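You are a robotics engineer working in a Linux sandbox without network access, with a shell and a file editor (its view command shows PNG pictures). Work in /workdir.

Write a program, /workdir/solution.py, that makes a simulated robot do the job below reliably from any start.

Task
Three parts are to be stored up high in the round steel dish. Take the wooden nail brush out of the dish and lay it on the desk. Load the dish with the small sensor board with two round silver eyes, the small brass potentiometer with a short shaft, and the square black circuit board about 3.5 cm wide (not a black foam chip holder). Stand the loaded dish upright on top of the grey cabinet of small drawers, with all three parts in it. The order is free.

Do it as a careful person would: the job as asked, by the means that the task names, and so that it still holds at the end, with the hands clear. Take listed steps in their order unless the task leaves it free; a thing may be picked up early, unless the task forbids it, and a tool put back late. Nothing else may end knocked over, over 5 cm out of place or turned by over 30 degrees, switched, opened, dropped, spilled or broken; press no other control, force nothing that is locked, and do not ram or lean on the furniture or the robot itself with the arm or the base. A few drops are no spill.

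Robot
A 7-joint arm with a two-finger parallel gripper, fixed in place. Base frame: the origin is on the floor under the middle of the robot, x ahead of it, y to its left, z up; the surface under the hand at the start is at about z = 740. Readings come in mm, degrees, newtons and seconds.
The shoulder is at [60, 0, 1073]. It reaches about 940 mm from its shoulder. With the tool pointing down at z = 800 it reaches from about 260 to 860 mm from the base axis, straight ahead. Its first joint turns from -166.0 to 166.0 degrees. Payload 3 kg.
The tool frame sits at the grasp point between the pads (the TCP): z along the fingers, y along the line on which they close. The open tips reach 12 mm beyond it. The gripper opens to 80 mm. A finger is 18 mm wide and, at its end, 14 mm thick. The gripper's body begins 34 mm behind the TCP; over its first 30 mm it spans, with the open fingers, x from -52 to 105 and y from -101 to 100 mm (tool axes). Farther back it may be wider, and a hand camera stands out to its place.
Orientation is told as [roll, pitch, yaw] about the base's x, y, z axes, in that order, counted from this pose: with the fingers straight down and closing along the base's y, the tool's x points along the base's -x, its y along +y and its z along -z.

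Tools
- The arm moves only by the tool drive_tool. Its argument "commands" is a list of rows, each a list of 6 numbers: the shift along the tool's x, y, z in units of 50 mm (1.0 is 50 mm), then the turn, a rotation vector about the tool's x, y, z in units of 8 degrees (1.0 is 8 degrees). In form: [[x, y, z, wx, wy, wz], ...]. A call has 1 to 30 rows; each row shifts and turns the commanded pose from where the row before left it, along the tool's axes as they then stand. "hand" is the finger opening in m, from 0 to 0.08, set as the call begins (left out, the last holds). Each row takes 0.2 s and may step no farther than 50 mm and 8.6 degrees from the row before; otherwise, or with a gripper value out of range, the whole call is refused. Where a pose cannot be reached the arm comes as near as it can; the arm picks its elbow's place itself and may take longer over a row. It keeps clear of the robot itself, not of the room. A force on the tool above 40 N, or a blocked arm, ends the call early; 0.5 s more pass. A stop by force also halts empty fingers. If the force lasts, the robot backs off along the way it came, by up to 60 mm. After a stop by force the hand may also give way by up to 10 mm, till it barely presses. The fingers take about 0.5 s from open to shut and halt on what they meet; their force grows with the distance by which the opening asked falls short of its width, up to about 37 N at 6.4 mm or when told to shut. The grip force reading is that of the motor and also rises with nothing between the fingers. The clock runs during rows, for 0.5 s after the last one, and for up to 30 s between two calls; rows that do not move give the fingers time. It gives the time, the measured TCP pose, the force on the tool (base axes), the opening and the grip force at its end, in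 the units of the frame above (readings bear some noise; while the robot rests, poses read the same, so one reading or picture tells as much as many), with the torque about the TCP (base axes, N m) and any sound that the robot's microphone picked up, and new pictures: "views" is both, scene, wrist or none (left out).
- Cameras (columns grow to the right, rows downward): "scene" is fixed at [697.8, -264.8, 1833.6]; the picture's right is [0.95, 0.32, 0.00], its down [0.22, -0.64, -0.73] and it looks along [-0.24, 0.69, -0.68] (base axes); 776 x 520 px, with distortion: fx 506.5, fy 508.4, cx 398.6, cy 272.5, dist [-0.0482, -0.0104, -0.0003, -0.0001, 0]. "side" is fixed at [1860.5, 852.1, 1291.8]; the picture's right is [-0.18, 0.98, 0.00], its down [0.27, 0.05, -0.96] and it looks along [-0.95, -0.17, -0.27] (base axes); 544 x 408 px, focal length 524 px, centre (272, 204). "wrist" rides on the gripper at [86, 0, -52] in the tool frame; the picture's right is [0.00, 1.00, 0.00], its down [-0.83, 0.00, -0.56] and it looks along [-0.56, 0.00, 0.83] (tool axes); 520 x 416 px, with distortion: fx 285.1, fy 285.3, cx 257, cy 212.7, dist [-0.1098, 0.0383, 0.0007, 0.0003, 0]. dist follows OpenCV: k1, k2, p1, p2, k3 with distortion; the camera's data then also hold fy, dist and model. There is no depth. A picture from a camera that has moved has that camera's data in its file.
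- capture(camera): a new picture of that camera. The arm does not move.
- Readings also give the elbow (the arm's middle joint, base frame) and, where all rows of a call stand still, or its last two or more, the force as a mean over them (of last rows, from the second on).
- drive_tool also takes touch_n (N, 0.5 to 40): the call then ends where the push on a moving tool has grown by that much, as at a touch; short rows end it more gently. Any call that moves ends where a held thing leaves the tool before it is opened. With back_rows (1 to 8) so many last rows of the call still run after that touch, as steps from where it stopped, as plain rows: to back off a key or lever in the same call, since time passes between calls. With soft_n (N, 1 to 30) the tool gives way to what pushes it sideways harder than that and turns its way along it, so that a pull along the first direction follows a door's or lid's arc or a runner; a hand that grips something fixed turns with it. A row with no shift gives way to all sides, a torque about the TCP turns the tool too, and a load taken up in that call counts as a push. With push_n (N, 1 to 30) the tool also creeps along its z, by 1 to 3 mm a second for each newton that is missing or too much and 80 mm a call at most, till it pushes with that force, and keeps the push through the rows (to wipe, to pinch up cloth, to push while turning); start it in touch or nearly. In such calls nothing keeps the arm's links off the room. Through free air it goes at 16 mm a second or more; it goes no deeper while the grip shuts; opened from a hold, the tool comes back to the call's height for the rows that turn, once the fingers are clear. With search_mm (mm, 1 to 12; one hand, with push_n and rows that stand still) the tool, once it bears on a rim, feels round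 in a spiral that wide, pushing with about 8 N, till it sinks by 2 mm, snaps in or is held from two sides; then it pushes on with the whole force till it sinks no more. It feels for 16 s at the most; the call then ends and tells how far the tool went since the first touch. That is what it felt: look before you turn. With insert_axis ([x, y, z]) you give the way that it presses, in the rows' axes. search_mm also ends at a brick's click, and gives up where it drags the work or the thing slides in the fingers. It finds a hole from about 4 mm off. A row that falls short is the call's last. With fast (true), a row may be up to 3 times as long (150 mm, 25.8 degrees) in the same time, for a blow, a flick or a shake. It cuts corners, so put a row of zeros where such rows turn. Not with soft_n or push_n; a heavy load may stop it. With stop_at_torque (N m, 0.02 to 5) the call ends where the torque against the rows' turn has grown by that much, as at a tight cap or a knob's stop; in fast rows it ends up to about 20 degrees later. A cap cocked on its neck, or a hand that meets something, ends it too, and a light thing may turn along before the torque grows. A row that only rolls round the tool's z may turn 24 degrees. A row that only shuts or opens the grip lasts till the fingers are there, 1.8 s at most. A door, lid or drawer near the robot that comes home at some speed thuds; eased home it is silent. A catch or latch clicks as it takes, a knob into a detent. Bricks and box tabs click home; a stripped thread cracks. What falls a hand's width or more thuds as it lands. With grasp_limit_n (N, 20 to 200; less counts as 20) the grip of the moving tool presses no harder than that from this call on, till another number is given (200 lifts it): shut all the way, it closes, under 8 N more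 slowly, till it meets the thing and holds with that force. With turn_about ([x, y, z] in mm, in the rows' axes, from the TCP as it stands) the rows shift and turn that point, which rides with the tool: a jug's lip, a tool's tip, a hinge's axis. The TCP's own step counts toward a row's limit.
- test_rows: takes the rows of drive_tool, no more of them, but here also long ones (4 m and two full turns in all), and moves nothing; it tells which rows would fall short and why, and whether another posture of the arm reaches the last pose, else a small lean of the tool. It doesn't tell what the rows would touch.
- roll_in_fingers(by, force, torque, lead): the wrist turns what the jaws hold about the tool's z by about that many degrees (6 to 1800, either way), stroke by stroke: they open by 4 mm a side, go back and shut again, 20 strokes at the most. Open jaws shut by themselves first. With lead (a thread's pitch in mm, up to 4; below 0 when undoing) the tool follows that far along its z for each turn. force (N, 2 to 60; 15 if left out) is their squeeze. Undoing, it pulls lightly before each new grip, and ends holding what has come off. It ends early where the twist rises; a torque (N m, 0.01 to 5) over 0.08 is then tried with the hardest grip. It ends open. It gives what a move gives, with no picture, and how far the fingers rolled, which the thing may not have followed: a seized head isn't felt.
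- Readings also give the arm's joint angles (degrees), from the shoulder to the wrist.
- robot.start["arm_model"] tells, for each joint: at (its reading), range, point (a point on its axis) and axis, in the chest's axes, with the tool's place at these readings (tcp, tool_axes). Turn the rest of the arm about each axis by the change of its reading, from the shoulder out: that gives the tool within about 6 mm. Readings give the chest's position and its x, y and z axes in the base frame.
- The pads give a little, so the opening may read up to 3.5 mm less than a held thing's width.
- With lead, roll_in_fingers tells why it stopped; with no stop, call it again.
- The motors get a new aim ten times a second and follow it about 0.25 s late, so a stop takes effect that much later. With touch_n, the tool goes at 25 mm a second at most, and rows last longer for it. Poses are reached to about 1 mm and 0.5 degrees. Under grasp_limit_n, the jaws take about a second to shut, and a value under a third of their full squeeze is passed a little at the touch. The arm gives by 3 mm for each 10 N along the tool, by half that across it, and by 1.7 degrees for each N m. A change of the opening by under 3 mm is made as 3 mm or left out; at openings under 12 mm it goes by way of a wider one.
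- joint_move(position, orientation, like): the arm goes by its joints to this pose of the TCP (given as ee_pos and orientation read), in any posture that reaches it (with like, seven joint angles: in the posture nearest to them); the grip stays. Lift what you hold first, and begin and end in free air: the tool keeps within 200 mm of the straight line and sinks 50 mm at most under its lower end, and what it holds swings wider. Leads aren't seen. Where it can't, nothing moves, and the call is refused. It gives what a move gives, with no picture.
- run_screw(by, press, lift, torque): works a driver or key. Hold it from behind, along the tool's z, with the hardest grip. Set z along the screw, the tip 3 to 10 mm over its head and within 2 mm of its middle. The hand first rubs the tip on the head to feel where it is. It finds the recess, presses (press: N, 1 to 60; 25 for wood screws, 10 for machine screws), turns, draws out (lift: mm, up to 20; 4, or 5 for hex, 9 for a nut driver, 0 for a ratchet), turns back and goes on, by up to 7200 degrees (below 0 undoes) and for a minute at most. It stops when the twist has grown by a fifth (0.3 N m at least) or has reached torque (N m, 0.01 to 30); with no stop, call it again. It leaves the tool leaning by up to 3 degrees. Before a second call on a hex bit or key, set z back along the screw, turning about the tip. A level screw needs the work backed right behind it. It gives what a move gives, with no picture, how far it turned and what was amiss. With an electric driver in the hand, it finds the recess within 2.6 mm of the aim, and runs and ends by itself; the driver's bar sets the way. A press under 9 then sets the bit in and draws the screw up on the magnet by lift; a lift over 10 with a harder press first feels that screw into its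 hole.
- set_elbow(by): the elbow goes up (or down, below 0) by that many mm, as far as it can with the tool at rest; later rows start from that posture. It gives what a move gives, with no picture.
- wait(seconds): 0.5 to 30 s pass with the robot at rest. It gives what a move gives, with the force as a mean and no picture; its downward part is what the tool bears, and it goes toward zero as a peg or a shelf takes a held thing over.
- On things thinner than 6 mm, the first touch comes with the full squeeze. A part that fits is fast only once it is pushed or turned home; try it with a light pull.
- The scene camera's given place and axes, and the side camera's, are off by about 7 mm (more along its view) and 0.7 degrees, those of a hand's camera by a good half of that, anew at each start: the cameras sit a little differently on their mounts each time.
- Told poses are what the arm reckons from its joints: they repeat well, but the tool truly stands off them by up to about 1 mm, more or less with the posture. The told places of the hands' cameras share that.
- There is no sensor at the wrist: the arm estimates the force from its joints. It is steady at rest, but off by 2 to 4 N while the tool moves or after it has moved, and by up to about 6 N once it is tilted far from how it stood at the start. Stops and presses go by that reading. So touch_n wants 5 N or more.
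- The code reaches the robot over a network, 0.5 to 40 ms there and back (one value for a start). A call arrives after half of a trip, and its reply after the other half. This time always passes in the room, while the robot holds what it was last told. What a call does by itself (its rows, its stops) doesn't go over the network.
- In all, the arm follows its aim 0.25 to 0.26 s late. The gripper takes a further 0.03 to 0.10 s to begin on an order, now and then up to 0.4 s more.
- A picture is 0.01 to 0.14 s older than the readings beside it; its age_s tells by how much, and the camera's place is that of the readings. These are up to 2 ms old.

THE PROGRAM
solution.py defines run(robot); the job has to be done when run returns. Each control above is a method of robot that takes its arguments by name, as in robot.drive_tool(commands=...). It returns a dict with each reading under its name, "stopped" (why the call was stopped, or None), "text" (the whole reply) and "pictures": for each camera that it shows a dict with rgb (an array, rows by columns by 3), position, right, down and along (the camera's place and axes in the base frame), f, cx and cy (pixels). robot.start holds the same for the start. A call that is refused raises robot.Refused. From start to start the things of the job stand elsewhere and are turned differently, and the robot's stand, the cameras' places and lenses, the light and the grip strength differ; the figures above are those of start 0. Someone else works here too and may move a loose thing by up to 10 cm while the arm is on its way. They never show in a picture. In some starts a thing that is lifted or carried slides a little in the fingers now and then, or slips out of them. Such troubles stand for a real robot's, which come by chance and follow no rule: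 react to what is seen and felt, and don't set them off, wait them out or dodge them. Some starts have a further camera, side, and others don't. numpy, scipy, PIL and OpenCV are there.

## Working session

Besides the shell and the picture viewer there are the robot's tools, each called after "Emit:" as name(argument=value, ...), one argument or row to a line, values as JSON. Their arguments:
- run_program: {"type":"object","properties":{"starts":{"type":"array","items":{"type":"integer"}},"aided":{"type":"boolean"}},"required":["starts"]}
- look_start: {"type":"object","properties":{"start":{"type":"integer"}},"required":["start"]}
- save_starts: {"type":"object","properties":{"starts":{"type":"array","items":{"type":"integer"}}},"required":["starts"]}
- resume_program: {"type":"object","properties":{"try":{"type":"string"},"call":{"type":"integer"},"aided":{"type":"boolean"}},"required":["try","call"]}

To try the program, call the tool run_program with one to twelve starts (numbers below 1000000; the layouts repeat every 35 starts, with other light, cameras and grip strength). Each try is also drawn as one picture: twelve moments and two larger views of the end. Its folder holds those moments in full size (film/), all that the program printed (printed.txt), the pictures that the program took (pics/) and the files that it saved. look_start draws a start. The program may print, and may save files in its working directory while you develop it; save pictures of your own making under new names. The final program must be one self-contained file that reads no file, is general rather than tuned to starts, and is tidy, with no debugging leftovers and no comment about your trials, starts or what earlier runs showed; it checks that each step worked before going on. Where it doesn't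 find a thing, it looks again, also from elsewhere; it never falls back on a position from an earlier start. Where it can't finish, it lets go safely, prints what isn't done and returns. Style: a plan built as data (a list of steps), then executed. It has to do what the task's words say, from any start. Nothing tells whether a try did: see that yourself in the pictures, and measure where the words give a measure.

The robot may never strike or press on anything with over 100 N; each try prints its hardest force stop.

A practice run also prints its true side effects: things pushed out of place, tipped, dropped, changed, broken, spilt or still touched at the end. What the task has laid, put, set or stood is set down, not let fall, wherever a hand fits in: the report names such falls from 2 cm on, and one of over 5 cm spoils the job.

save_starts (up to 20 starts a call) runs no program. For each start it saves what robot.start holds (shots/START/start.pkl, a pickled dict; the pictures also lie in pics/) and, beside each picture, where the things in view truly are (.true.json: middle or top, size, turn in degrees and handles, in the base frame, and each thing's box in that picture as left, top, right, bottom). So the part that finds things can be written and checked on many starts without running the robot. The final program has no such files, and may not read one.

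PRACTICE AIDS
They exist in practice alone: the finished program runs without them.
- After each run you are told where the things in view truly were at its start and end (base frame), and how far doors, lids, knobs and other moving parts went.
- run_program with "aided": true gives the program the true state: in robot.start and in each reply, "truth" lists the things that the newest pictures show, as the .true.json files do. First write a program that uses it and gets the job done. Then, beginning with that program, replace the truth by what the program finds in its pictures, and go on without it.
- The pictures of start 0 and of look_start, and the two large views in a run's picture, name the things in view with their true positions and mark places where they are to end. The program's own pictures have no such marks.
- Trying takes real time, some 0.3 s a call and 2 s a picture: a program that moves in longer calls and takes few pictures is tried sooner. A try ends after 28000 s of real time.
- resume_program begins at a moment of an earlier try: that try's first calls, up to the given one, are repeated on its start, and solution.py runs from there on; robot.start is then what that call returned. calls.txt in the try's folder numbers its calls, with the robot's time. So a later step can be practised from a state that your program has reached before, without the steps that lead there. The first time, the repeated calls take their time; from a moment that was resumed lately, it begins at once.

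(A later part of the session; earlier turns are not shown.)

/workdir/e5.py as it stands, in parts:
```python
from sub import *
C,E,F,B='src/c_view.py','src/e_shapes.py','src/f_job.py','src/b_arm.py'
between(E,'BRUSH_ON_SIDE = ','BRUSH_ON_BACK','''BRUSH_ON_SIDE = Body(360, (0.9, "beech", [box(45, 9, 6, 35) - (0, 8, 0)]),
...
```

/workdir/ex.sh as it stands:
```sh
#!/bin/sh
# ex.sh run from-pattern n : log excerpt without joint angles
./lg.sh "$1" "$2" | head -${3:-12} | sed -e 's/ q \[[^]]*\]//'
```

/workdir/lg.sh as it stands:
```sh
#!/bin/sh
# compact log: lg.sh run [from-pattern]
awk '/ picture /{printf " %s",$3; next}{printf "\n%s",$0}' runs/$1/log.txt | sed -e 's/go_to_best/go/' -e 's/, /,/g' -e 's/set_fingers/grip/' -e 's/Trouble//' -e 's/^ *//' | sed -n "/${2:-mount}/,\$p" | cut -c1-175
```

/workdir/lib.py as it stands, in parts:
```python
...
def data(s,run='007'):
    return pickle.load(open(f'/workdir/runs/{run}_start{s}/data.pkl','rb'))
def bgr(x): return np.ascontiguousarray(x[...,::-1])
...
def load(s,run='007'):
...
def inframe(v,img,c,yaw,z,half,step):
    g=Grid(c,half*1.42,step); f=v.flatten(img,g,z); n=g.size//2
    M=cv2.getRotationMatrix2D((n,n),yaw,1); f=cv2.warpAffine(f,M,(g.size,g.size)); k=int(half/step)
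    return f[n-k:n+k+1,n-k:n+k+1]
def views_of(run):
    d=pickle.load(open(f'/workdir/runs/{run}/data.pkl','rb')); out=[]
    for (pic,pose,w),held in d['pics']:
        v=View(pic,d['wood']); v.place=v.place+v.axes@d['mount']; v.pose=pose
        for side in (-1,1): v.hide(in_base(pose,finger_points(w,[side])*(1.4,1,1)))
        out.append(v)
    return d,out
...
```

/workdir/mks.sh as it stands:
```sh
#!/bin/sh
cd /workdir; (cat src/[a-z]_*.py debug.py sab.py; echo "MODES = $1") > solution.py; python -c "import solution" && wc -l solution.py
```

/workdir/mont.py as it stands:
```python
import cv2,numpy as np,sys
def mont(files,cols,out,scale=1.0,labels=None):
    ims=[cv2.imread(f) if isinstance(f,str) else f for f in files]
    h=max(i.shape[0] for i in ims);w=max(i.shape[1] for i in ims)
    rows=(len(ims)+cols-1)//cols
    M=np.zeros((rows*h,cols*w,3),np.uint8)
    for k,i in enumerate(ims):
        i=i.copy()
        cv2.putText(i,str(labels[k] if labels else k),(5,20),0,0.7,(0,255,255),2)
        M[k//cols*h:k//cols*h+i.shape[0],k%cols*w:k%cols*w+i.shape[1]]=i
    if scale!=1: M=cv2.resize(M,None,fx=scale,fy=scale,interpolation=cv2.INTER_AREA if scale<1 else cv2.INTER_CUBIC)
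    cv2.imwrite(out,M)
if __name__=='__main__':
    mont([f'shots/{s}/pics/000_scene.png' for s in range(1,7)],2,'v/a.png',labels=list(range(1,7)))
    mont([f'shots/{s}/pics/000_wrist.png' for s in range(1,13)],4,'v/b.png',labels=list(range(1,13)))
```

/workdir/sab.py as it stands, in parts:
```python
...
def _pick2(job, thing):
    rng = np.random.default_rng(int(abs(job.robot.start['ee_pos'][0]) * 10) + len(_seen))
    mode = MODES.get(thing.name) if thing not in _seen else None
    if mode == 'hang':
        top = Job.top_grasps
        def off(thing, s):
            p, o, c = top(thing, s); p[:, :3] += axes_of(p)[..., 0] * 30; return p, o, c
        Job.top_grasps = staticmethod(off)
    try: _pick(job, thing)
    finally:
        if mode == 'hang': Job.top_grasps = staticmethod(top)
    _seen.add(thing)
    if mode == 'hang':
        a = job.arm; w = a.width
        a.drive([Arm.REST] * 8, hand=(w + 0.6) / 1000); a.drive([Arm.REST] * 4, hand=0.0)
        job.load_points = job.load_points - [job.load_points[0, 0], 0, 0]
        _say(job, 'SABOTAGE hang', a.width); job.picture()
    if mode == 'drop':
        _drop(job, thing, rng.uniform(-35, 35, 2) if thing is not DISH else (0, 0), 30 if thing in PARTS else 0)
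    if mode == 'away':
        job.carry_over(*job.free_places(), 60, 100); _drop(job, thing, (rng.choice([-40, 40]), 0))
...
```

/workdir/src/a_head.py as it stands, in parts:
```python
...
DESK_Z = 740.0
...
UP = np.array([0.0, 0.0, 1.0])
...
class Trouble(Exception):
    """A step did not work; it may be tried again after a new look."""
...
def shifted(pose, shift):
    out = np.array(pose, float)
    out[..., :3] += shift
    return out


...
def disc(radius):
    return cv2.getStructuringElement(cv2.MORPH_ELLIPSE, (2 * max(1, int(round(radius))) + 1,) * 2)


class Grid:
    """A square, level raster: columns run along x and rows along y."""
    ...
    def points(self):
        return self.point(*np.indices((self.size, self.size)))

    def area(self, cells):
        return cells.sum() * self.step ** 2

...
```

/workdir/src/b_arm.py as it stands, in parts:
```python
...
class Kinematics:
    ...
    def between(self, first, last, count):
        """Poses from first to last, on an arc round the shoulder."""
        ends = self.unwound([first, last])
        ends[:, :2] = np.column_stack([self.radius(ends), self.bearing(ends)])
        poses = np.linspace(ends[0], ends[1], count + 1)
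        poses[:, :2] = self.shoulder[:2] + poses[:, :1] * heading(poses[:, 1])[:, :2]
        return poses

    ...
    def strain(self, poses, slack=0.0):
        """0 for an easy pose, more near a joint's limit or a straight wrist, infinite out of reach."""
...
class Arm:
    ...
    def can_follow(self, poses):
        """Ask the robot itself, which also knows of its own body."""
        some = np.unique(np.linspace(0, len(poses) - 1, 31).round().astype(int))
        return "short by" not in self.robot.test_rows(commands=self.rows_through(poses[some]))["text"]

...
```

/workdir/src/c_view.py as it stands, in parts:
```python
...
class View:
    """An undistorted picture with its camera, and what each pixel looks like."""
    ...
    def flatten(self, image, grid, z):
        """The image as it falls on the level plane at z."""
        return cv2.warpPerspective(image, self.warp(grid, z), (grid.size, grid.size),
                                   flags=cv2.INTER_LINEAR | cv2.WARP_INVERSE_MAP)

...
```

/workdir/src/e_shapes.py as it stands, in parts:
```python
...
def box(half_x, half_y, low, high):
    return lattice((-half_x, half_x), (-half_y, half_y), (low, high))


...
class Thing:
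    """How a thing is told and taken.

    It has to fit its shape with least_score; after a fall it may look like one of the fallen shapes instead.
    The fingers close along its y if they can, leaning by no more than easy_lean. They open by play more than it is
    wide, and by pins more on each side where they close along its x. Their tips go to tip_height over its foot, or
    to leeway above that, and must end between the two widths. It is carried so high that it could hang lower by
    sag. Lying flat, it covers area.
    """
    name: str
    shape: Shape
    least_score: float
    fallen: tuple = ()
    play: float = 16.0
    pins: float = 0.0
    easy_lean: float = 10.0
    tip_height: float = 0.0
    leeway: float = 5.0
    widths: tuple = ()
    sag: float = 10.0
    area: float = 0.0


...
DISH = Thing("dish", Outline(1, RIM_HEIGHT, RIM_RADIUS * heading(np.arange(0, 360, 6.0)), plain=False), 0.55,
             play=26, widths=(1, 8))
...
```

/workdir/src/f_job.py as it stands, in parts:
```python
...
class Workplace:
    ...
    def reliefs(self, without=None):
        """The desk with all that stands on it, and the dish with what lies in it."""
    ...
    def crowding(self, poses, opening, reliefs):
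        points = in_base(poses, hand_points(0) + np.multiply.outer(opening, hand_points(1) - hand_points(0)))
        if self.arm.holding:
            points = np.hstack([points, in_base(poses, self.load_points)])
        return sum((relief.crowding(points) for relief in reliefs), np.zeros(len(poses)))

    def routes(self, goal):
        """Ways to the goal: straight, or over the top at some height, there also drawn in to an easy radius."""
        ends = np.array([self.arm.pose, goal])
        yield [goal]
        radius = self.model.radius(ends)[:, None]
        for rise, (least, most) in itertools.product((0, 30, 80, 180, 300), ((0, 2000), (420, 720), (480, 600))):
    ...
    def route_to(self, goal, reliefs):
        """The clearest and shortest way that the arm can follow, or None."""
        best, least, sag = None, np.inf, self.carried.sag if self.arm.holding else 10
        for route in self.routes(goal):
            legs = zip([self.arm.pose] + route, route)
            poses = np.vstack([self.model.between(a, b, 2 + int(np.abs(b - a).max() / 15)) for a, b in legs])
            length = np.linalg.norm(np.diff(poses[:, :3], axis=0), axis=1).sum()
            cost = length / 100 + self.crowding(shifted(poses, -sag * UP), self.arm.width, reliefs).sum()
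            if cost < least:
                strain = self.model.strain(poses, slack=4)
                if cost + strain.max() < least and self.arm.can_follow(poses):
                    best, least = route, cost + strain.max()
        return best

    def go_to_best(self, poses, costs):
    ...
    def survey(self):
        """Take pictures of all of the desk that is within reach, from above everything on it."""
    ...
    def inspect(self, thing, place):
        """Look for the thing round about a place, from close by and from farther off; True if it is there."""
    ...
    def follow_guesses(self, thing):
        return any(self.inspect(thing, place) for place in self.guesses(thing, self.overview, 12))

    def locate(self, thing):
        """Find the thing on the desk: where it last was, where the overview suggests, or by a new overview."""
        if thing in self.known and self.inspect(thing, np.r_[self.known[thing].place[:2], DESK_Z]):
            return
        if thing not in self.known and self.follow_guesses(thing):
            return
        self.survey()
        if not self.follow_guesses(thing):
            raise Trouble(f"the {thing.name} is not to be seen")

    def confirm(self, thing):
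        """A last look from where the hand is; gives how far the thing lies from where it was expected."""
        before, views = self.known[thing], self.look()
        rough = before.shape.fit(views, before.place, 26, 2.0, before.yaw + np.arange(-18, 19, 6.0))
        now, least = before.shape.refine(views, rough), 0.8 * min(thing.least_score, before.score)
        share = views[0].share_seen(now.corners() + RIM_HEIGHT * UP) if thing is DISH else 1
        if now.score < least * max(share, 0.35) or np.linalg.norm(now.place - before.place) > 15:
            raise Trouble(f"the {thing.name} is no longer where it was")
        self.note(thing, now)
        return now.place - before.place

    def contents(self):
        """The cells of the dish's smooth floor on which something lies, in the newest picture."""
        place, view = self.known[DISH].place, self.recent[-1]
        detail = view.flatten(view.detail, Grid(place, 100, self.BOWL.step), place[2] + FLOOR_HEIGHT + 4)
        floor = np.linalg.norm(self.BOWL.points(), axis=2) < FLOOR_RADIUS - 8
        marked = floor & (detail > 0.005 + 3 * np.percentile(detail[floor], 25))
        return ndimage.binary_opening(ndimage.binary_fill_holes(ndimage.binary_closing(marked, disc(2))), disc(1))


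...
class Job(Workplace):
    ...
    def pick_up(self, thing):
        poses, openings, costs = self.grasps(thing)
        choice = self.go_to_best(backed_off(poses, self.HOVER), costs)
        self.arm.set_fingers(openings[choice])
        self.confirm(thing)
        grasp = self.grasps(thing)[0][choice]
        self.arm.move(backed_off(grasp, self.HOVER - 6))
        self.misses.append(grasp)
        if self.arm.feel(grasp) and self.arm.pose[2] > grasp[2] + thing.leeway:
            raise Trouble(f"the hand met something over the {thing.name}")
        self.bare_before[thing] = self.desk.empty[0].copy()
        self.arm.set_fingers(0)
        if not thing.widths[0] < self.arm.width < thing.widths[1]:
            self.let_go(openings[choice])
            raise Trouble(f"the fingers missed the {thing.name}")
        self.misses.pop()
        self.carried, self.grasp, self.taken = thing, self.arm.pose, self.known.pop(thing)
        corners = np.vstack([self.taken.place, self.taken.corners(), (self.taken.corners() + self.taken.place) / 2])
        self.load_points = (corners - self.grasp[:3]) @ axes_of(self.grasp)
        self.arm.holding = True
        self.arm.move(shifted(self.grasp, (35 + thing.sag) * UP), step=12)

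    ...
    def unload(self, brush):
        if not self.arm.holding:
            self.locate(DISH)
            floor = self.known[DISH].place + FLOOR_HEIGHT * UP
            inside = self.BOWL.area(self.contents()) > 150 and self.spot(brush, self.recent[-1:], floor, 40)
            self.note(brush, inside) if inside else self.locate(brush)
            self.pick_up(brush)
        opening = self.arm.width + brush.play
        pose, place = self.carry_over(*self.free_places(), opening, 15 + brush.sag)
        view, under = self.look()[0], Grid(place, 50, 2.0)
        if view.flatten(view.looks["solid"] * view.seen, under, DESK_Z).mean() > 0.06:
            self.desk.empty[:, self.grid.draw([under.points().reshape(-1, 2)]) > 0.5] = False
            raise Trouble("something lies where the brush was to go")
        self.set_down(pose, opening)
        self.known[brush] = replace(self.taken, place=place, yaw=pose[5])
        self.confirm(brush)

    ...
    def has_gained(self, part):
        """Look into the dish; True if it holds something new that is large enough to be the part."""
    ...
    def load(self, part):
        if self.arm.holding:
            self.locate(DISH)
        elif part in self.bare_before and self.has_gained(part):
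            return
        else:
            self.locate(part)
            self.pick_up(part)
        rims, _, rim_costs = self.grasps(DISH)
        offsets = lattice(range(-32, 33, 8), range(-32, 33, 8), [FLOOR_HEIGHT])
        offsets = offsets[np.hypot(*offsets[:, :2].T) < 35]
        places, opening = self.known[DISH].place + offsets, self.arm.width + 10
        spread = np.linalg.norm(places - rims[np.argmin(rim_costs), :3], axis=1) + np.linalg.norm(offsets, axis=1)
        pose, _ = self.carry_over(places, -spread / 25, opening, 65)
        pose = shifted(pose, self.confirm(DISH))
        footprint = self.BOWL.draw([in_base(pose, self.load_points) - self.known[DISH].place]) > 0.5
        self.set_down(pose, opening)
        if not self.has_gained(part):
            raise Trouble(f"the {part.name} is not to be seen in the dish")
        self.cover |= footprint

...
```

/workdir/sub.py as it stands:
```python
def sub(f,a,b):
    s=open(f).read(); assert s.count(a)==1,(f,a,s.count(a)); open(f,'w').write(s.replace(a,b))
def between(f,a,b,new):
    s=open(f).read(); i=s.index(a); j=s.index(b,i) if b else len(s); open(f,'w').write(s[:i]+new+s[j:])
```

Emit:
run_program(
  starts=[27,28,29],
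)

```text
start 27: the program ran to its end; ended at 478 s after 284 calls; force stops 0; side effects: driver jumper cap tipped; driver jumper cap was pushed out of place; driver jumper cap came off; brush was dropped, not set down; nail brush was let fall 8 cm into its place; picture: runs/023_start27/film.png
truly, at the start (base frame, mm): nail brush middle [200.0, 390.0, 771.0], turned 0.0 degrees; electronics desk top [480.0, 500.0, 740.0], turned 0.0 degrees; distance sensor middle [546.0, 338.0, 747.0], turned -148.0 degrees; parts dish top [200.0, 390.0, 754.0], turned 0.0 degrees; brass potentiometer middle [358.0, 434.0, 748.0], turned -137.0 degrees; stepper driver board middle [465.0, 486.0, 744.0], turned -26.0 degrees; steel parts dish middle [200.0, 390.0, 761.0], turned 0.0 degrees; small parts cabinet top top [-10.0, 885.0, 1040.0], turned 0.0 degrees
truly, at the end (base frame, mm): nail brush middle [698.0, 401.0, 758.0], turned -18.0 degrees; electronics desk top [480.0, 500.0, 740.0], turned 0.0 degrees; distance sensor middle [22.0, 869.0, 1061.0], turned -128.0 degrees; parts dish top [-6.0, 878.0, 1054.0], turned 93.0 degrees; brass potentiometer middle [2.0, 903.0, 1062.0], turned 149.0 degrees; stepper driver board middle [-32.0, 872.0, 1058.0], turned 92.0 degrees; steel parts dish middle [-6.0, 878.0, 1061.0], turned 93.0 degrees; small parts cabinet top top [-10.0, 885.0, 1040.0], turned 0.0 degrees; driver chip middle [-26.0, 868.0, 1061.0], turned 92.0 degrees; brass potentiometer shaft middle [-5.0, 912.0, 1062.0], turned to 0.1 degrees (shut 0.0, open 300.0); top second small parts cabinet drawer middle [-58.0, 880.0, 988.0], slid to 0.0 (shut 0.0, open 125.0); top third small parts cabinet drawer middle [39.0, 880.0, 988.0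], slid to 0.0 (shut 0.0, open 125.0); top left small parts cabinet drawer middle [-155.0, 880.0, 988.0], slid to 0.0 (shut 0.0, open 125.0); top right small parts cabinet drawer middle [136.0, 880.0, 988.0], slid to 0.0 (shut 0.0, open 125.0); second second small parts cabinet drawer middle [-58.0, 880.0, 915.0], slid to 0.0 (shut 0.0, open 125.0); second third small parts cabinet drawer middle [39.0, 880.0, 915.0], slid to 0.0 (shut 0.0, open 125.0)
truly, parts that move: top second small parts cabinet drawer slides from 0 (shut) to 125 (open) mm: 0 at the start, 0 to 0 on the way, 0 at the end; top left small parts cabinet drawer slides from 0 (shut) to 125 (open) mm: 0 at the start, 0 to 0 on the way, 0 at the end; top third small parts cabinet drawer slides from 0 (shut) to 125 (open) mm: 0 at the start, 0 to 0 on the way, 0 at the end; second second small parts cabinet drawer slides from 0 (shut) to 125 (open) mm: 0 at the start, 0 to 0 on the way, 0 at the end; second left small parts cabinet drawer slides from 0 (shut) to 125 (open) mm: 0 at the start, 0 to 0 on the way, 0 at the end; second third small parts cabinet drawer slides from 0 (shut) to 125 (open) mm: 0 at the start, 0 to 0 on the way, 0 at the end; top right small parts cabinet drawer slides from 0 (shut) to 125 (open) mm: 0 at the start, 0 to 0 on the way, 0 at the end; supply power key slides from 0 (shut) to 2 (open) mm: -0 at the start, -0 to -0 on the way, -0 at the end
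Trying to lay the nail brush on the desk: dropped on purpose.
Trying to put the sensor board in the dish: dropped on purpose.
Trying to put the sensor board in the dish: the arm has no way there.
Trying to put the sensor board in the dish: the arm has no way there.
Trying to put the sensor board in the dish: the arm has no way there.
Trying to put the sensor board in the dish: the arm has no way there.
Trying to put the black board in the dish: dropped on purpose.
Trying to put the potentiometer in the dish: dropped on purpose.
Done: the brush lies on the desk and the loaded dish stands on the cabinet.

start 28: the program ran to its end; ended at 313 s after 169 calls; force stops 0; side effects: brush was dropped, not set down; driver board was dropped, not set down; nail brush was let fall 8 cm into its place; stepper driver board was let fall 7 cm into its place; picture: runs/023_start28/film.png
truly, at the start (base frame, mm): nail brush middle [200.0, 390.0, 771.0], turned 0.0 degrees; electronics desk top [480.0, 500.0, 740.0], turned 0.0 degrees; distance sensor middle [389.0, 321.0, 747.0], turned -83.0 degrees; parts dish top [200.0, 390.0, 754.0], turned 0.0 degrees; brass potentiometer middle [325.0, 339.0, 748.0], turned 152.0 degrees; stepper driver board middle [630.0, 314.0, 744.0], turned -98.0 degrees; steel parts dish middle [200.0, 390.0, 761.0], turned 0.0 degrees; small parts cabinet top top [-10.0, 885.0, 1040.0], turned 0.0 degrees
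truly, at the end (base frame, mm): nail brush middle [501.0, 401.0, 757.0], turned -6.0 degrees; electronics desk top [480.0, 500.0, 740.0], turned 0.0 degrees; distance sensor middle [211.0, 372.0, 761.0], turned -164.0 degrees; parts dish top [200.0, 390.0, 754.0], turned 0.0 degrees; brass potentiometer middle [325.0, 339.0, 748.0], turned 152.0 degrees; stepper driver board middle [650.0, 326.0, 744.0], turned -101.0 degrees; steel parts dish middle [200.0, 390.0, 761.0], turned 0.0 degrees; small parts cabinet top top [-10.0, 885.0, 1040.0], turned 0.0 degrees; driver chip middle [645.0, 331.0, 747.0], turned -101.0 degrees; green rechargeable cell middle [650.0, 546.0, 748.0], turned 0.0 degrees; orange rechargeable cell middle [650.0, 561.0, 748.0], turned 0.0 degrees; red probe middle [765.0, 528.0, 745.0], turned 0.0 degrees; blue rechargeable cell middle [650.0, 576.0, 748.0], turned 0.0 degrees; cell tray middle [650.0, 570.0, 744.0], turned 0.0 degrees; purple rechargeable cell middle [650.0, 591.0, 748.0], turned 0.0 degrees; black probe middle [765.0, 570.0, 745.0], turned 0.0 degrees
truly, parts that move: top second small parts cabinet drawer slides from 0 (shut) to 125 (open) mm: 0 at the start, 0 to 0 on the way, 0 at the end; top left small parts cabinet drawer slides from 0 (shut) to 125 (open) mm: 0 at the start, 0 to 0 on the way, 0 at the end; top third small parts cabinet drawer slides from 0 (shut) to 125 (open) mm: 0 at the start, 0 to 0 on the way, 0 at the end; top right small parts cabinet drawer slides from 0 (shut) to 125 (open) mm: 0 at the start, 0 to 0 on the way, 0 at the end; voltage dial turns from 0 (shut) to 270 (open) degrees: 0 at the start, 0 to 0 on the way, 0 at the end; supply power key slides from 0 (shut) to 2 (open) mm: -0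 at the start, -0 to -0 on the way, -0 at the end; heat dial turns from 0 (shut) to 270 (open) degrees: 0 at the start, 0 to 0 on the way, 0 at the end; station power key slides from 0 (shut) to 2 (open) mm: -0 at the start, -0 to -0 on the way, -0 at the end
Trying to lay the nail brush on the desk: dropped on purpose.
Trying to lay the nail brush on the desk: the nail brush is no longer where it was.
Trying to put the sensor board in the dish: dropped on purpose.
Trying to put the black board in the dish: dropped on purpose.
Trying to put the black board in the dish: the arm has no way there.
Trying to put the black board in the dish: the arm has no way there.
Trying to put the black board in the dish: the arm has no way there.
Trying to put the black board in the dish: the arm has no way there.
Trying to put the black board in the dish: the arm has no way there.
Trying to put the black board in the dish: the arm has no way there.
Trying to put the black board in the dish: the arm has no way there.
Not done: put the black board in the dish; put the potentiometer in the dish; see that nothing is spilt; stand the dish on the cabinet; check the dish on the cabinet.

start 29: the program ran to its end; ended at 533 s after 630 calls; force stops 0; side effects: brush on the floor; brush was dropped, not set down; nail brush was let fall 8 cm into its place; picture: runs/023_start29/film.png
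truly, at the start (base frame, mm): nail brush middle [200.0, 390.0, 771.0], turned 0.0 degrees; electronics desk top [480.0, 500.0, 740.0], turned 0.0 degrees; distance sensor middle [585.0, 347.0, 747.0], turned 34.0 degrees; parts dish top [200.0, 390.0, 754.0], turned 0.0 degrees; brass potentiometer middle [370.0, 332.0, 748.0], turned 178.0 degrees; stepper driver board middle [620.0, 448.0, 744.0], turned -48.0 degrees; steel parts dish middle [200.0, 390.0, 761.0], turned 0.0 degrees; small parts cabinet top top [-10.0, 885.0, 1040.0], turned 0.0 degrees
truly, at the end (base frame, mm): nail brush middle [458.0, 397.0, 18.0], turned 0.0 degrees; electronics desk top [480.0, 500.0, 740.0], turned 0.0 degrees; distance sensor middle [585.0, 347.0, 747.0], turned 34.0 degrees; parts dish top [200.0, 390.0, 754.0], turned 0.0 degrees; brass potentiometer middle [370.0, 332.0, 748.0], turned 178.0 degrees; stepper driver board middle [620.0, 448.0, 744.0], turned -48.0 degrees; steel parts dish middle [200.0, 390.0, 761.0], turned 0.0 degrees; small parts cabinet top top [-10.0, 885.0, 1040.0], turned 0.0 degrees; driver chip middle [613.0, 447.0, 747.0], turned -48.0 degrees; green rechargeable cell middle [650.0, 546.0, 748.0], turned 0.0 degrees; orange rechargeable cell middle [650.0, 561.0, 748.0], turned 0.0 degrees; red probe middle [765.0, 528.0, 745.0], turned 0.0 degrees; blue rechargeable cell middle [650.0, 576.0, 748.0], turned 0.0 degrees; cell tray middle [650.0, 570.0, 744.0], turned 0.0 degrees; purple rechargeable cell middle [650.0, 591.0, 748.0], turned 0.0 degrees; black probe middle [765.0, 570.0, 745.0], turned 0.0 degrees
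truly, parts that move: top second small parts cabinet drawer slides from 0 (shut) to 125 (open) mm: 0 at the start, 0 to 0 on the way, 0 at the end; top left small parts cabinet drawer slides from 0 (shut) to 125 (open) mm: 0 at the start, 0 to 0 on the way, 0 at the end; top third small parts cabinet drawer slides from 0 (shut) to 125 (open) mm: 0 at the start, 0 to 0 on the way, 0 at the end; second second small parts cabinet drawer slides from 0 (shut) to 125 (open) mm: 0 at the start, 0 to 0 on the way, 0 at the end; second left small parts cabinet drawer slides from 0 (shut) to 125 (open) mm: 0 at the start, 0 to 0 on the way, 0 at the end; second third small parts cabinet drawer slides from 0 (shut) to 125 (open) mm: 0 at the start, 0 to 0 on the way, 0 at the end; top right small parts cabinet drawer slides from 0 (shut) to 125 (open) mm: 0 at the start, 0 to 0 on the way, 0 at the end; third second small parts cabinet drawer slides from 0 (shut) to 125 (open) mm: 0 at the start, 0 to 0 on the way, 0 at the end
Trying to lay the nail brush on the desk: dropped on purpose.
Trying to lay the nail brush on the desk: the arm has no way there.
Trying to lay the nail brush on the desk: the arm has no way there.
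Trying to lay the nail brush on the desk: the arm has no way there.
Trying to lay the nail brush on the desk: the nail brush is not to be seen.
Trying to lay the nail brush on the desk: the nail brush is not to be seen.
Trying to lay the nail brush on the desk: the arm has no way there.
Trying to lay the nail brush on the desk: the arm has no way there.
Not done: lay the nail brush on the desk; put the sensor board in the dish; put the black board in the dish; put the potentiometer in the dish; see that nothing is spilt; stand the dish on the cabinet; check the dish on the cabinet.
```

```bash
cd /workdir && ./lg.sh 023_start27 "SABOTAGE drop nail" | head -42 | cut -c1-150; echo; ./lg.sh 023_start29 "SABOTAGE drop nail" | head -14 | cut -c1-150
```

```text
115.9 SABOTAGE drop nail brush [701,400,865,40,0,0]
121.7 go [261,387,922,0,24,-1] cost 1.7 q [27,2,29,139,24,55,41] #14
121.7 spot dish ([197,392,740],-1,0.78)
121.7 contents 1604 new 1604
121.7 spot nail brush None
128.4 go [736,360,933,0,24,-57] cost 0.8 q [17,54,9,58,17,73,74] #15
128.4 spot nail brush ([693,456,740],161,0.47,'F0')
128.4 route_to via [[696,338,933],[644,421,933]]
145.9 go [693,455,822,0,0,161] cost 0.0 q [27,63,15,58,-15,61,-120]
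147.4 grip 58 -> 58.0 #16
147.4 confirm nail brush [2.8,-2.0,0.0] ([696,454,740],161,0.49,'F0')
155.8 feel False at [696.7,454.5,763.9] aim [696.0,454.1,764.0] F [1.6,-0.3,-0.4] w 58.0
157.2 grip 0 -> 33.6
163.1 go [701,401,843,0,0,161] cost -6.3 q [21,55,16,70,-15,57,-122] #17
172.2 feel True at [700.7,400.2,764.1] aim [700.8,400.5,751.9] F [-0.2,0.1,1.6] w 33.6
174.4 grip 56 -> 55.7 #18
176.1 confirm nail brush [0.0,0.0,0.0] ([700,400,740],161,0.5,'F0')
176.1 guesses sensor board [[550,332],[222,554],[178,554],[736,676]]
180.0 go [489,354,881,0,24,160] cost 0.2 q [38,16,3,130,-48,30,-77] #19
180.0 spot sensor board ([548,335,740],122,0.88)
184.8 go [548,335,811,0,0,122] cost 0.0 q [23,32,11,117,-11,32,-80]
186.1 grip 61 -> 60.6 #20
186.1 confirm sensor board [0.0,0.0,0.0] ([548,335,740],122,0.86)
194.1 feel False at [548.4,334.4,753.6] aim [548.0,334.7,753.5] F [2.8,-0.3,-0.6] w 60.6
195.4 grip 0 -> 40.9
199.9 grip 80 -> 79.8
201.4 grip 0 -> 0.0
201.4 SABOTAGE drop sensor board [548,335,829,-30,2,122]
203.2 route_to NONE
203.2 route_to NONE
203.2 route_to NONE
203.2 route_to NONE
203.2 route_to NONE
203.2 route_to NONE
203.2 route_to NONE
203.2 route_to NONE
203.2 go RAISED ('the arm has no way there') [548,335,858,-30,1,122] [46,25,-14,135,-21,-10,-66] None
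207.5 route_to NONE
207.5 route_to NONE
207.5 route_to NONE
207.5 route_to NONE
207.5 route_to NONE

117.7 SABOTAGE drop nail brush [460,400,865,-40,0,180]
120.2 route_to NONE
120.2 route_to NONE
120.2 route_to NONE
120.2 route_to NONE
120.2 route_to NONE
120.2 route_to NONE
120.2 route_to NONE
120.2 route_to NONE
120.2 go RAISED ('the arm has no way there') [460,400,895,-40,0,180] [-16,28,61,135,56,8,-198] None
125.7 route_to NONE
125.7 route_to NONE
125.7 route_to NONE
125.7 route_to NONE
```

```bash
cd /workdir && ls runs/023_start29/film; grep -n "thud\|STOP" runs/023_start29/log.txt | head; ./ex.sh 023_start29 "spot nail brush (" 12 | cut -c1-120; python -c "
from lib import *
import glob
d,vs=views_of('023_start27')
F=sorted(glob.glob('runs/023_start29/film/*'))
a=[cv2.resize(cv2.imread(F[i]),(560,375)) for i in (2,3)]
mont(a+[bgr(vs[14].rgb)[:375]],3,'v/a.png',0.9)
"
```

```text
00_0s.png
01_26s.png
02_63s.png
03_86s.png
04_112s.png
05_145s.png
06_189s.png
07_244s.png
08_310s.png
09_364s.png
10_455s.png
11_533s.png
42: 116.2 STOP drive_tool {'hand': 0.08} |  | heard: thud, thud
44: 117.7 STOP drive_tool {'hand': 0.0} |  | heard: thud
83.1 spot nail brush ([199,389,754],2,0.43)
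91.0 go [199,389,836,0,0,182] cost 0.7
92.3 grip 58 -> 57.9 #13
92.3 confirm nail brush [2.8,0.0,0.0] ([202,389,754],0,0.65)
100.4 feel False at [201.7,388.6,778.9] aim [201.9,389.0,778.0] F [1.4,-0.1,1.9] w 57.9
101.7 grip 0 -> 35.5
104.2 route_to via [[202,388,879],[460,400,879]]
113.0 go [460,400,865,0,0,180] cost -6.1
116.2 STOP drive_tool {'hand': 0.08} |  | heard: thud,thud
116.2 grip 80 -> 79.4
117.7 STOP drive_tool {'hand': 0.0} |  | heard: thud
117.7 grip 0 -> 0.0
```

View /workdir/v/a.png

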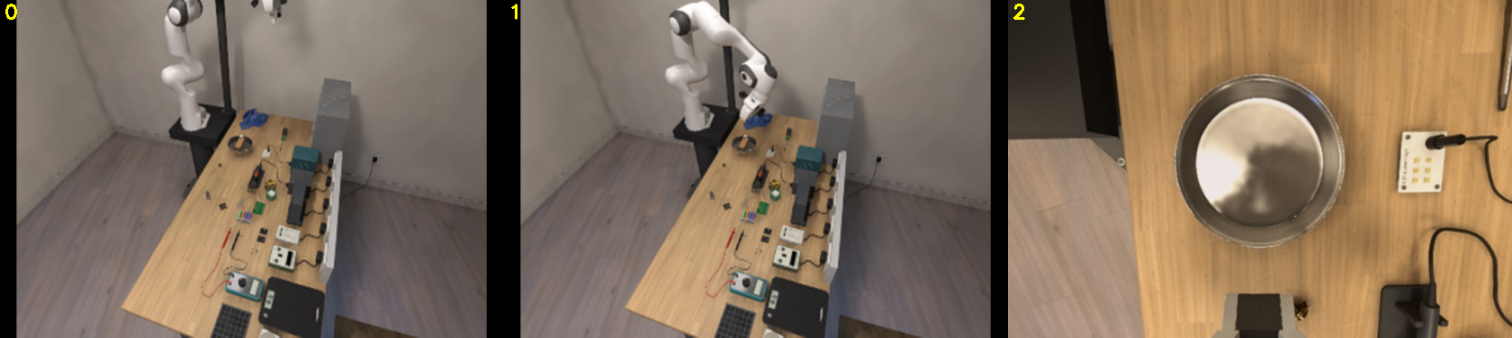

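```bash
cd /workdir && ./ex.sh 023_start27 "SABOTAGE drop black" 14 | cut -c1-130; ./ex.sh 023_start27 "SABOTAGE drop pot" 14 | grep -E "spot|conf|grip 0|cont"| cut -c1-130;  grep -h "contents" runs/019*/log.txt runs/02[013]*/log.txt | awk '{printf "%s/%s ",$3,$5}'
```

```text
294.4 SABOTAGE drop black board [463,478,828,14,8,79]
299.6 go [220,454,978,0,24,71] cost 0.3 #28
299.6 spot dish ([198,391,740],0,0.8)
299.6 contents 1512 new 0
304.6 go [502,531,873,0,24,50] cost 0.4 #29
304.6 spot black board ([463,473,740],153,0.88)
310.0 go [462,468,805,0,0,78] cost 5.4
311.6 grip 56 -> 55.7 #30
311.6 confirm black board [1.3,0.7,0.0] ([465,474,740],151,0.88)
319.1 feel True at [463.1,467.6,752.1] aim [463.1,467.9,747.0] F [1.4,0.2,0.9] w 55.7
320.4 grip 0 -> 31.0
329.2 go [191,408,830,0,0,96] cost -2.7 #31
329.2 confirm dish [6.0,-2.0,0.0] ([204,389,740],-17,0.58)
336.9 feel True at [196.5,407.3,766.5] aim [196.7,406.8,754.0] F [1.6,-1.1,1.7] w 31.0
376.1 spot dish ([199,392,740],0,0.8)
376.1 contents 2852 new 0
380.2 spot potentiometer ([348,313,740],-2,0.65)
384.9 spot potentiometer ([348,312,740],2,0.76)
393.8 confirm potentiometer [-2.0,0.6,0.0] ([346,312,740],20,0.71)
403.4 grip 0 -> 22.6
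1256/1256 2932/1640 3732/760 4020/1036 2312/2312 3208/1564 3880/648 3920/768 1196/1196 1152/0 2940/1628 3376/752 3936/1168 1216/1216 2592/1248 3188/576 4048/880 0/0 0/0 940/940 1652/200 3276/1856 4816/1324 3356/712 844/844 2620/1812 2960/648 4284/1016 1028/1028 2648/1832 2600/0 2664/0 3564/800 3972/716 816/816 3772/2228 4212/832 3840/484 1324/1324 3148/1904 3048/576 3556/608 2484/2484 1952/1952 996/0 932/0 2796/1724 3228/768 3928/416 2052/2052 924/924 940/0 2840/1704 3292/776 3900/884 2256/2256 1544/1544 3012/3012 2436/2436 3120/3120 2536/2536 2280/2280 1364/1364 2244/2244 2772/1284 3236/584 2772/20 3764/1988 2324/2324 4772/4772 1160/1160 2860/1628 3052/724 3672/76 3908/656 2620/2620 1604/1604 0/0 1492/1492 1512/0 3208/1772 2852/0 4632/1296 4168/596 2580/2580 0/0 0/0 0/0 324/324 2380/2380 0/0 0/0 0/0 0/0 
```

```bash
cd /workdir && python -c "
from lib import *
d,vs=views_of('023_start27')
L=[inframe(vs[i],bgr(vs[i].rgb),c,y,744,45,0.25) for i,c,y in ((27,(465,486),-26),(29,(464,473),-29),(30,(464,473),-29))]
L.append(inframe(vs[32],bgr(vs[32].rgb),(199,400),0,758,45,0.25))
mont(L,4,'v/a.png',1.0)
"; for r in runs/01[5-9]_* runs/02[01]_*; do awk '/confirm black board/{y=$(NF-1)} /feel/{f=1} /set_fingers 0 ->/{if(y!=""){printf "%s ",$5; y=""}}' $r/log.txt; done
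```

```text
32.9 31.0 32.8 4.3 31.0 32.9 32.9 32.9 32.8 32.8 32.9 21.4 32.8 30.8 32.8 32.9 32.8 32.8 32.8 33.0 33.0 33.0 32.8 32.8 33.1 33.0 32.9 32.9 33.0 33.0 33.0 33.0 33.0 32.9 33.0 
```

View /workdir/v/a.png

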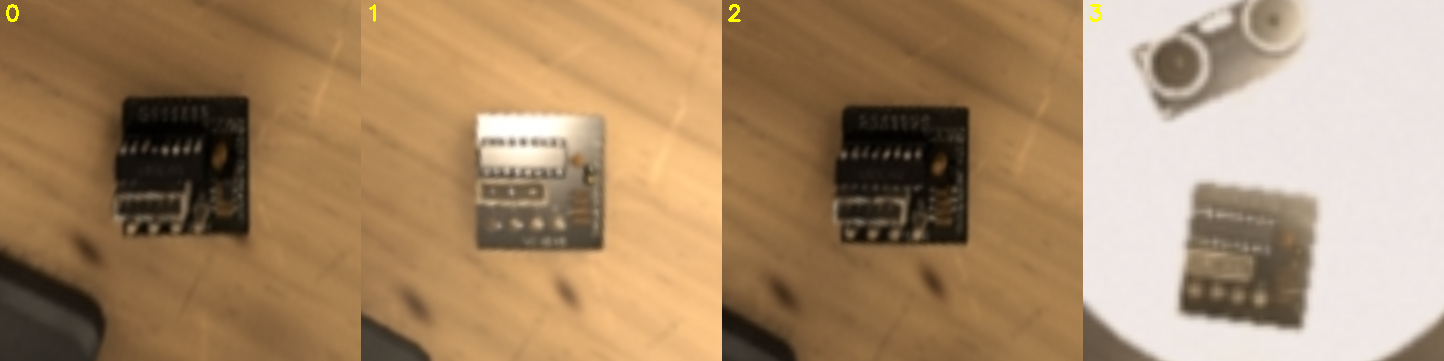

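```bash
cd /workdir && cat > t12.py <<'EOF'
from lib import *
B=Grid((0,0),100,2.0)
def cont(v,place,t):
    detail=v.flatten(v.detail,Grid(place,100,2.0),place[2]+18)
    floor=np.linalg.norm(B.points(),axis=2)<50
    marked=floor&(detail>t+3*np.percentile(detail[floor],25))
    return ndimage.binary_opening(ndimage.binary_fill_holes(ndimage.binary_closing(marked,disc(2))),disc(1))
for run in sorted(glob.glob('runs/019_*')+glob.glob('runs/02[013]_*')+glob.glob('runs/016_*')):
    d=pickle.load(open(run+'/data.pkl','rb')); out=[]
    for r in d['rec']:
        if r[0]=='cover':
            v=View(d['pics'][r[1]][0][0],d['wood']); v.place=v.place+v.axes@d['mount']
            out.append('/'.join(str(cont(v,r[2],t).sum()*4//100) for t in (0.005,0.012,0.02)))
    print(run[5:8],run[14:],' '.join(out))
EOF
python t12.py
```

```text
016 11 0/0/0 12/11/9 31/28/25 30/25/21 38/36/35
016 13 15/14/13 26/23/21 42/39/37 37/35/32
016 16 12/11/9 21/17/13 25/19/16 36/34/32
016 24 20/17/14 26/21/18 38/34/31 40/38/34
016 32 16/15/14 33/30/28 40/36/34 38/35/33
016 4 0/0/0 8/5/4 24/20/17 44/38/35 40/37/35
016 7 8/5/3 27/23/19 43/39/36 40/38/36
019 44 12/10/8 29/26/24 37/32/28 40/38/35
019 45 23/19/17 32/30/27 38/36/33 39/37/33
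019 49 11/9/8 11/9/7 29/26/24 33/29/24 39/36/34
019 52 12/9/7 25/19/14 31/26/20 40/35/32
019 53 0/0/0 0/0/0 9/6/4 16/14/13 32/29/27 48/38/32 33/31/29
019 54 8/4/2 26/20/17 29/24/21 42/40/38
019 55 10/7/4 26/22/18 26/21/17 26/21/18 35/29/26 39/34/31
019 56 8/5/3 37/34/31 42/32/29 38/36/33
019 57 13/11/8 31/27/20 30/24/18 35/32/30
019 58 
020 49 24/15/12 19/15/13 9/6/4 9/6/3 27/24/21 32/27/22 39/36/34
020 55 20/12/8 9/6/3 9/5/4 28/23/19 32/26/22 39/36/33
020 58 22/17/13 15/11/9 30/25/20 24/20/12 31/27/21 25/18/11
021 25 22/17/12 13/8/3 22/16/13 27/25/21 32/28/24 27/22/15 37/34/28
021 26 23/18/12 47/45/11 11/8/5 28/23/18 30/23/17 36/29/25 39/36/34
023 27 26/18/13 16/4/0 0/0/0 14/12/11 15/12/11 32/28/26 28/24/17 46/39/35 41/38/34
023 28 25/15/11 0/0/0 0/0/0 0/0/0 3/1/0
023 29 23/19/17 0/0/0 0/0/0 0/0/0 0/0/0
```

```bash
cd /workdir && cat > e6.py <<'EOF'
from sub import *
C,E,F,B='src/c_view.py','src/e_shapes.py','src/f_job.py','src/b_arm.py'
sub(E,'''    to leeway above that, and must end between the two widths. It is carried so high that it could hang lower by
    sag. Lying flat, it covers area.
''','''    to leeway above that, and must end between the two widths. If it swings down in them, it reaches to hang below
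    the TCP. Lying flat, it covers area.
''')
sub(E,'    sag: float = 10.0\n','    hang: float = 0.0\n')
sub(E,'sag=65','hang=90')
between(F,'''        best, least, sag = None''','''        return best
''','''        best, least, hang = None, np.inf, self.carried.hang if self.arm.holding else 0
        for route in self.routes(goal):
            legs = zip([self.arm.pose] + route, route)
            poses = np.vstack([self.model.between(a, b, 2 + int(np.abs(b - a).max() / 15)) for a, b in legs])
            length = np.linalg.norm(np.diff(poses[:, :3], axis=0), axis=1).sum()
            cost = length / 100 + self.crowding(shifted(poses, -10 * UP), self.arm.width, reliefs).sum()
            cost += sum(relief.crowding(poses[:, None, :3] + box(12, 12, -hang, 0)).sum() for relief in reliefs[:1])
            if cost < least:
                strains = self.model.strain(poses, slack=4)
                cost += strains[np.argmax(np.isfinite(strains)):].max()
                if cost < least and self.arm.can_follow(poses):
                    best, least = route, cost
''')
sub(F,'''shifted(self.grasp, (35 + thing.sag) * UP)''','''shifted(self.grasp, max(45, thing.hang - 38) * UP)''')
sub(F,'''opening, 15 + brush.sag)''','''opening, brush.hang - 24)''')
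sub(F,'detail > 0.005 + 3','detail > 0.011 + 3')
between(F,'''        if self.arm.holding:
            self.locate(DISH)
        elif part in''','''        rims, _, rim_costs''','''        if self.arm.holding:
            self.locate(DISH)
        else:
            if not self.is_still_there(part):
                if part in self.bare_before and self.has_gained(part):
                    return
                self.search(part)
            self.pick_up(part)
''')
between(F,'''    def locate(self''','''    def confirm''','''    def is_still_there(self, thing):
        return thing in self.known and self.inspect(thing, np.r_[self.known[thing].place[:2], DESK_Z])

    def search(self, thing):
        """Look where the overview suggests; take a new one if that fails, or if the thing has moved since."""
        if self.known.pop(thing, None) or not self.follow_guesses(thing):
            self.survey()
            if not self.follow_guesses(thing):
                raise Trouble(f"the {thing.name} is not to be seen")

    def locate(self, thing):
        if not self.is_still_there(thing):
            self.search(thing)

''')
EOF
python e6.py && ./mks.sh "{'nail brush':'drop','sensor board':'drop','black board':'drop','potentiometer':'drop'}"; sed -i 's/(0, 0), 30 if thing in PARTS else 0)/(0, 0), 10 if thing in PARTS else 0)/' sab.py;  ./mks.sh "{'nail brush':'drop','sensor board':'drop','black board':'drop','potentiometer':'drop'}"
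```

```text
1260 solution.py
1260 solution.py
```

```bash
cd /workdir && python - <<'EOF'
from sub import *
sub('src/f_job.py','if self.known.pop(thing, None) or not','if thing in self.known or not')
EOF
./mks.sh "{'nail brush':'drop','sensor board':'drop','black board':'drop','potentiometer':'drop'}"
```

```text
1260 solution.py
```

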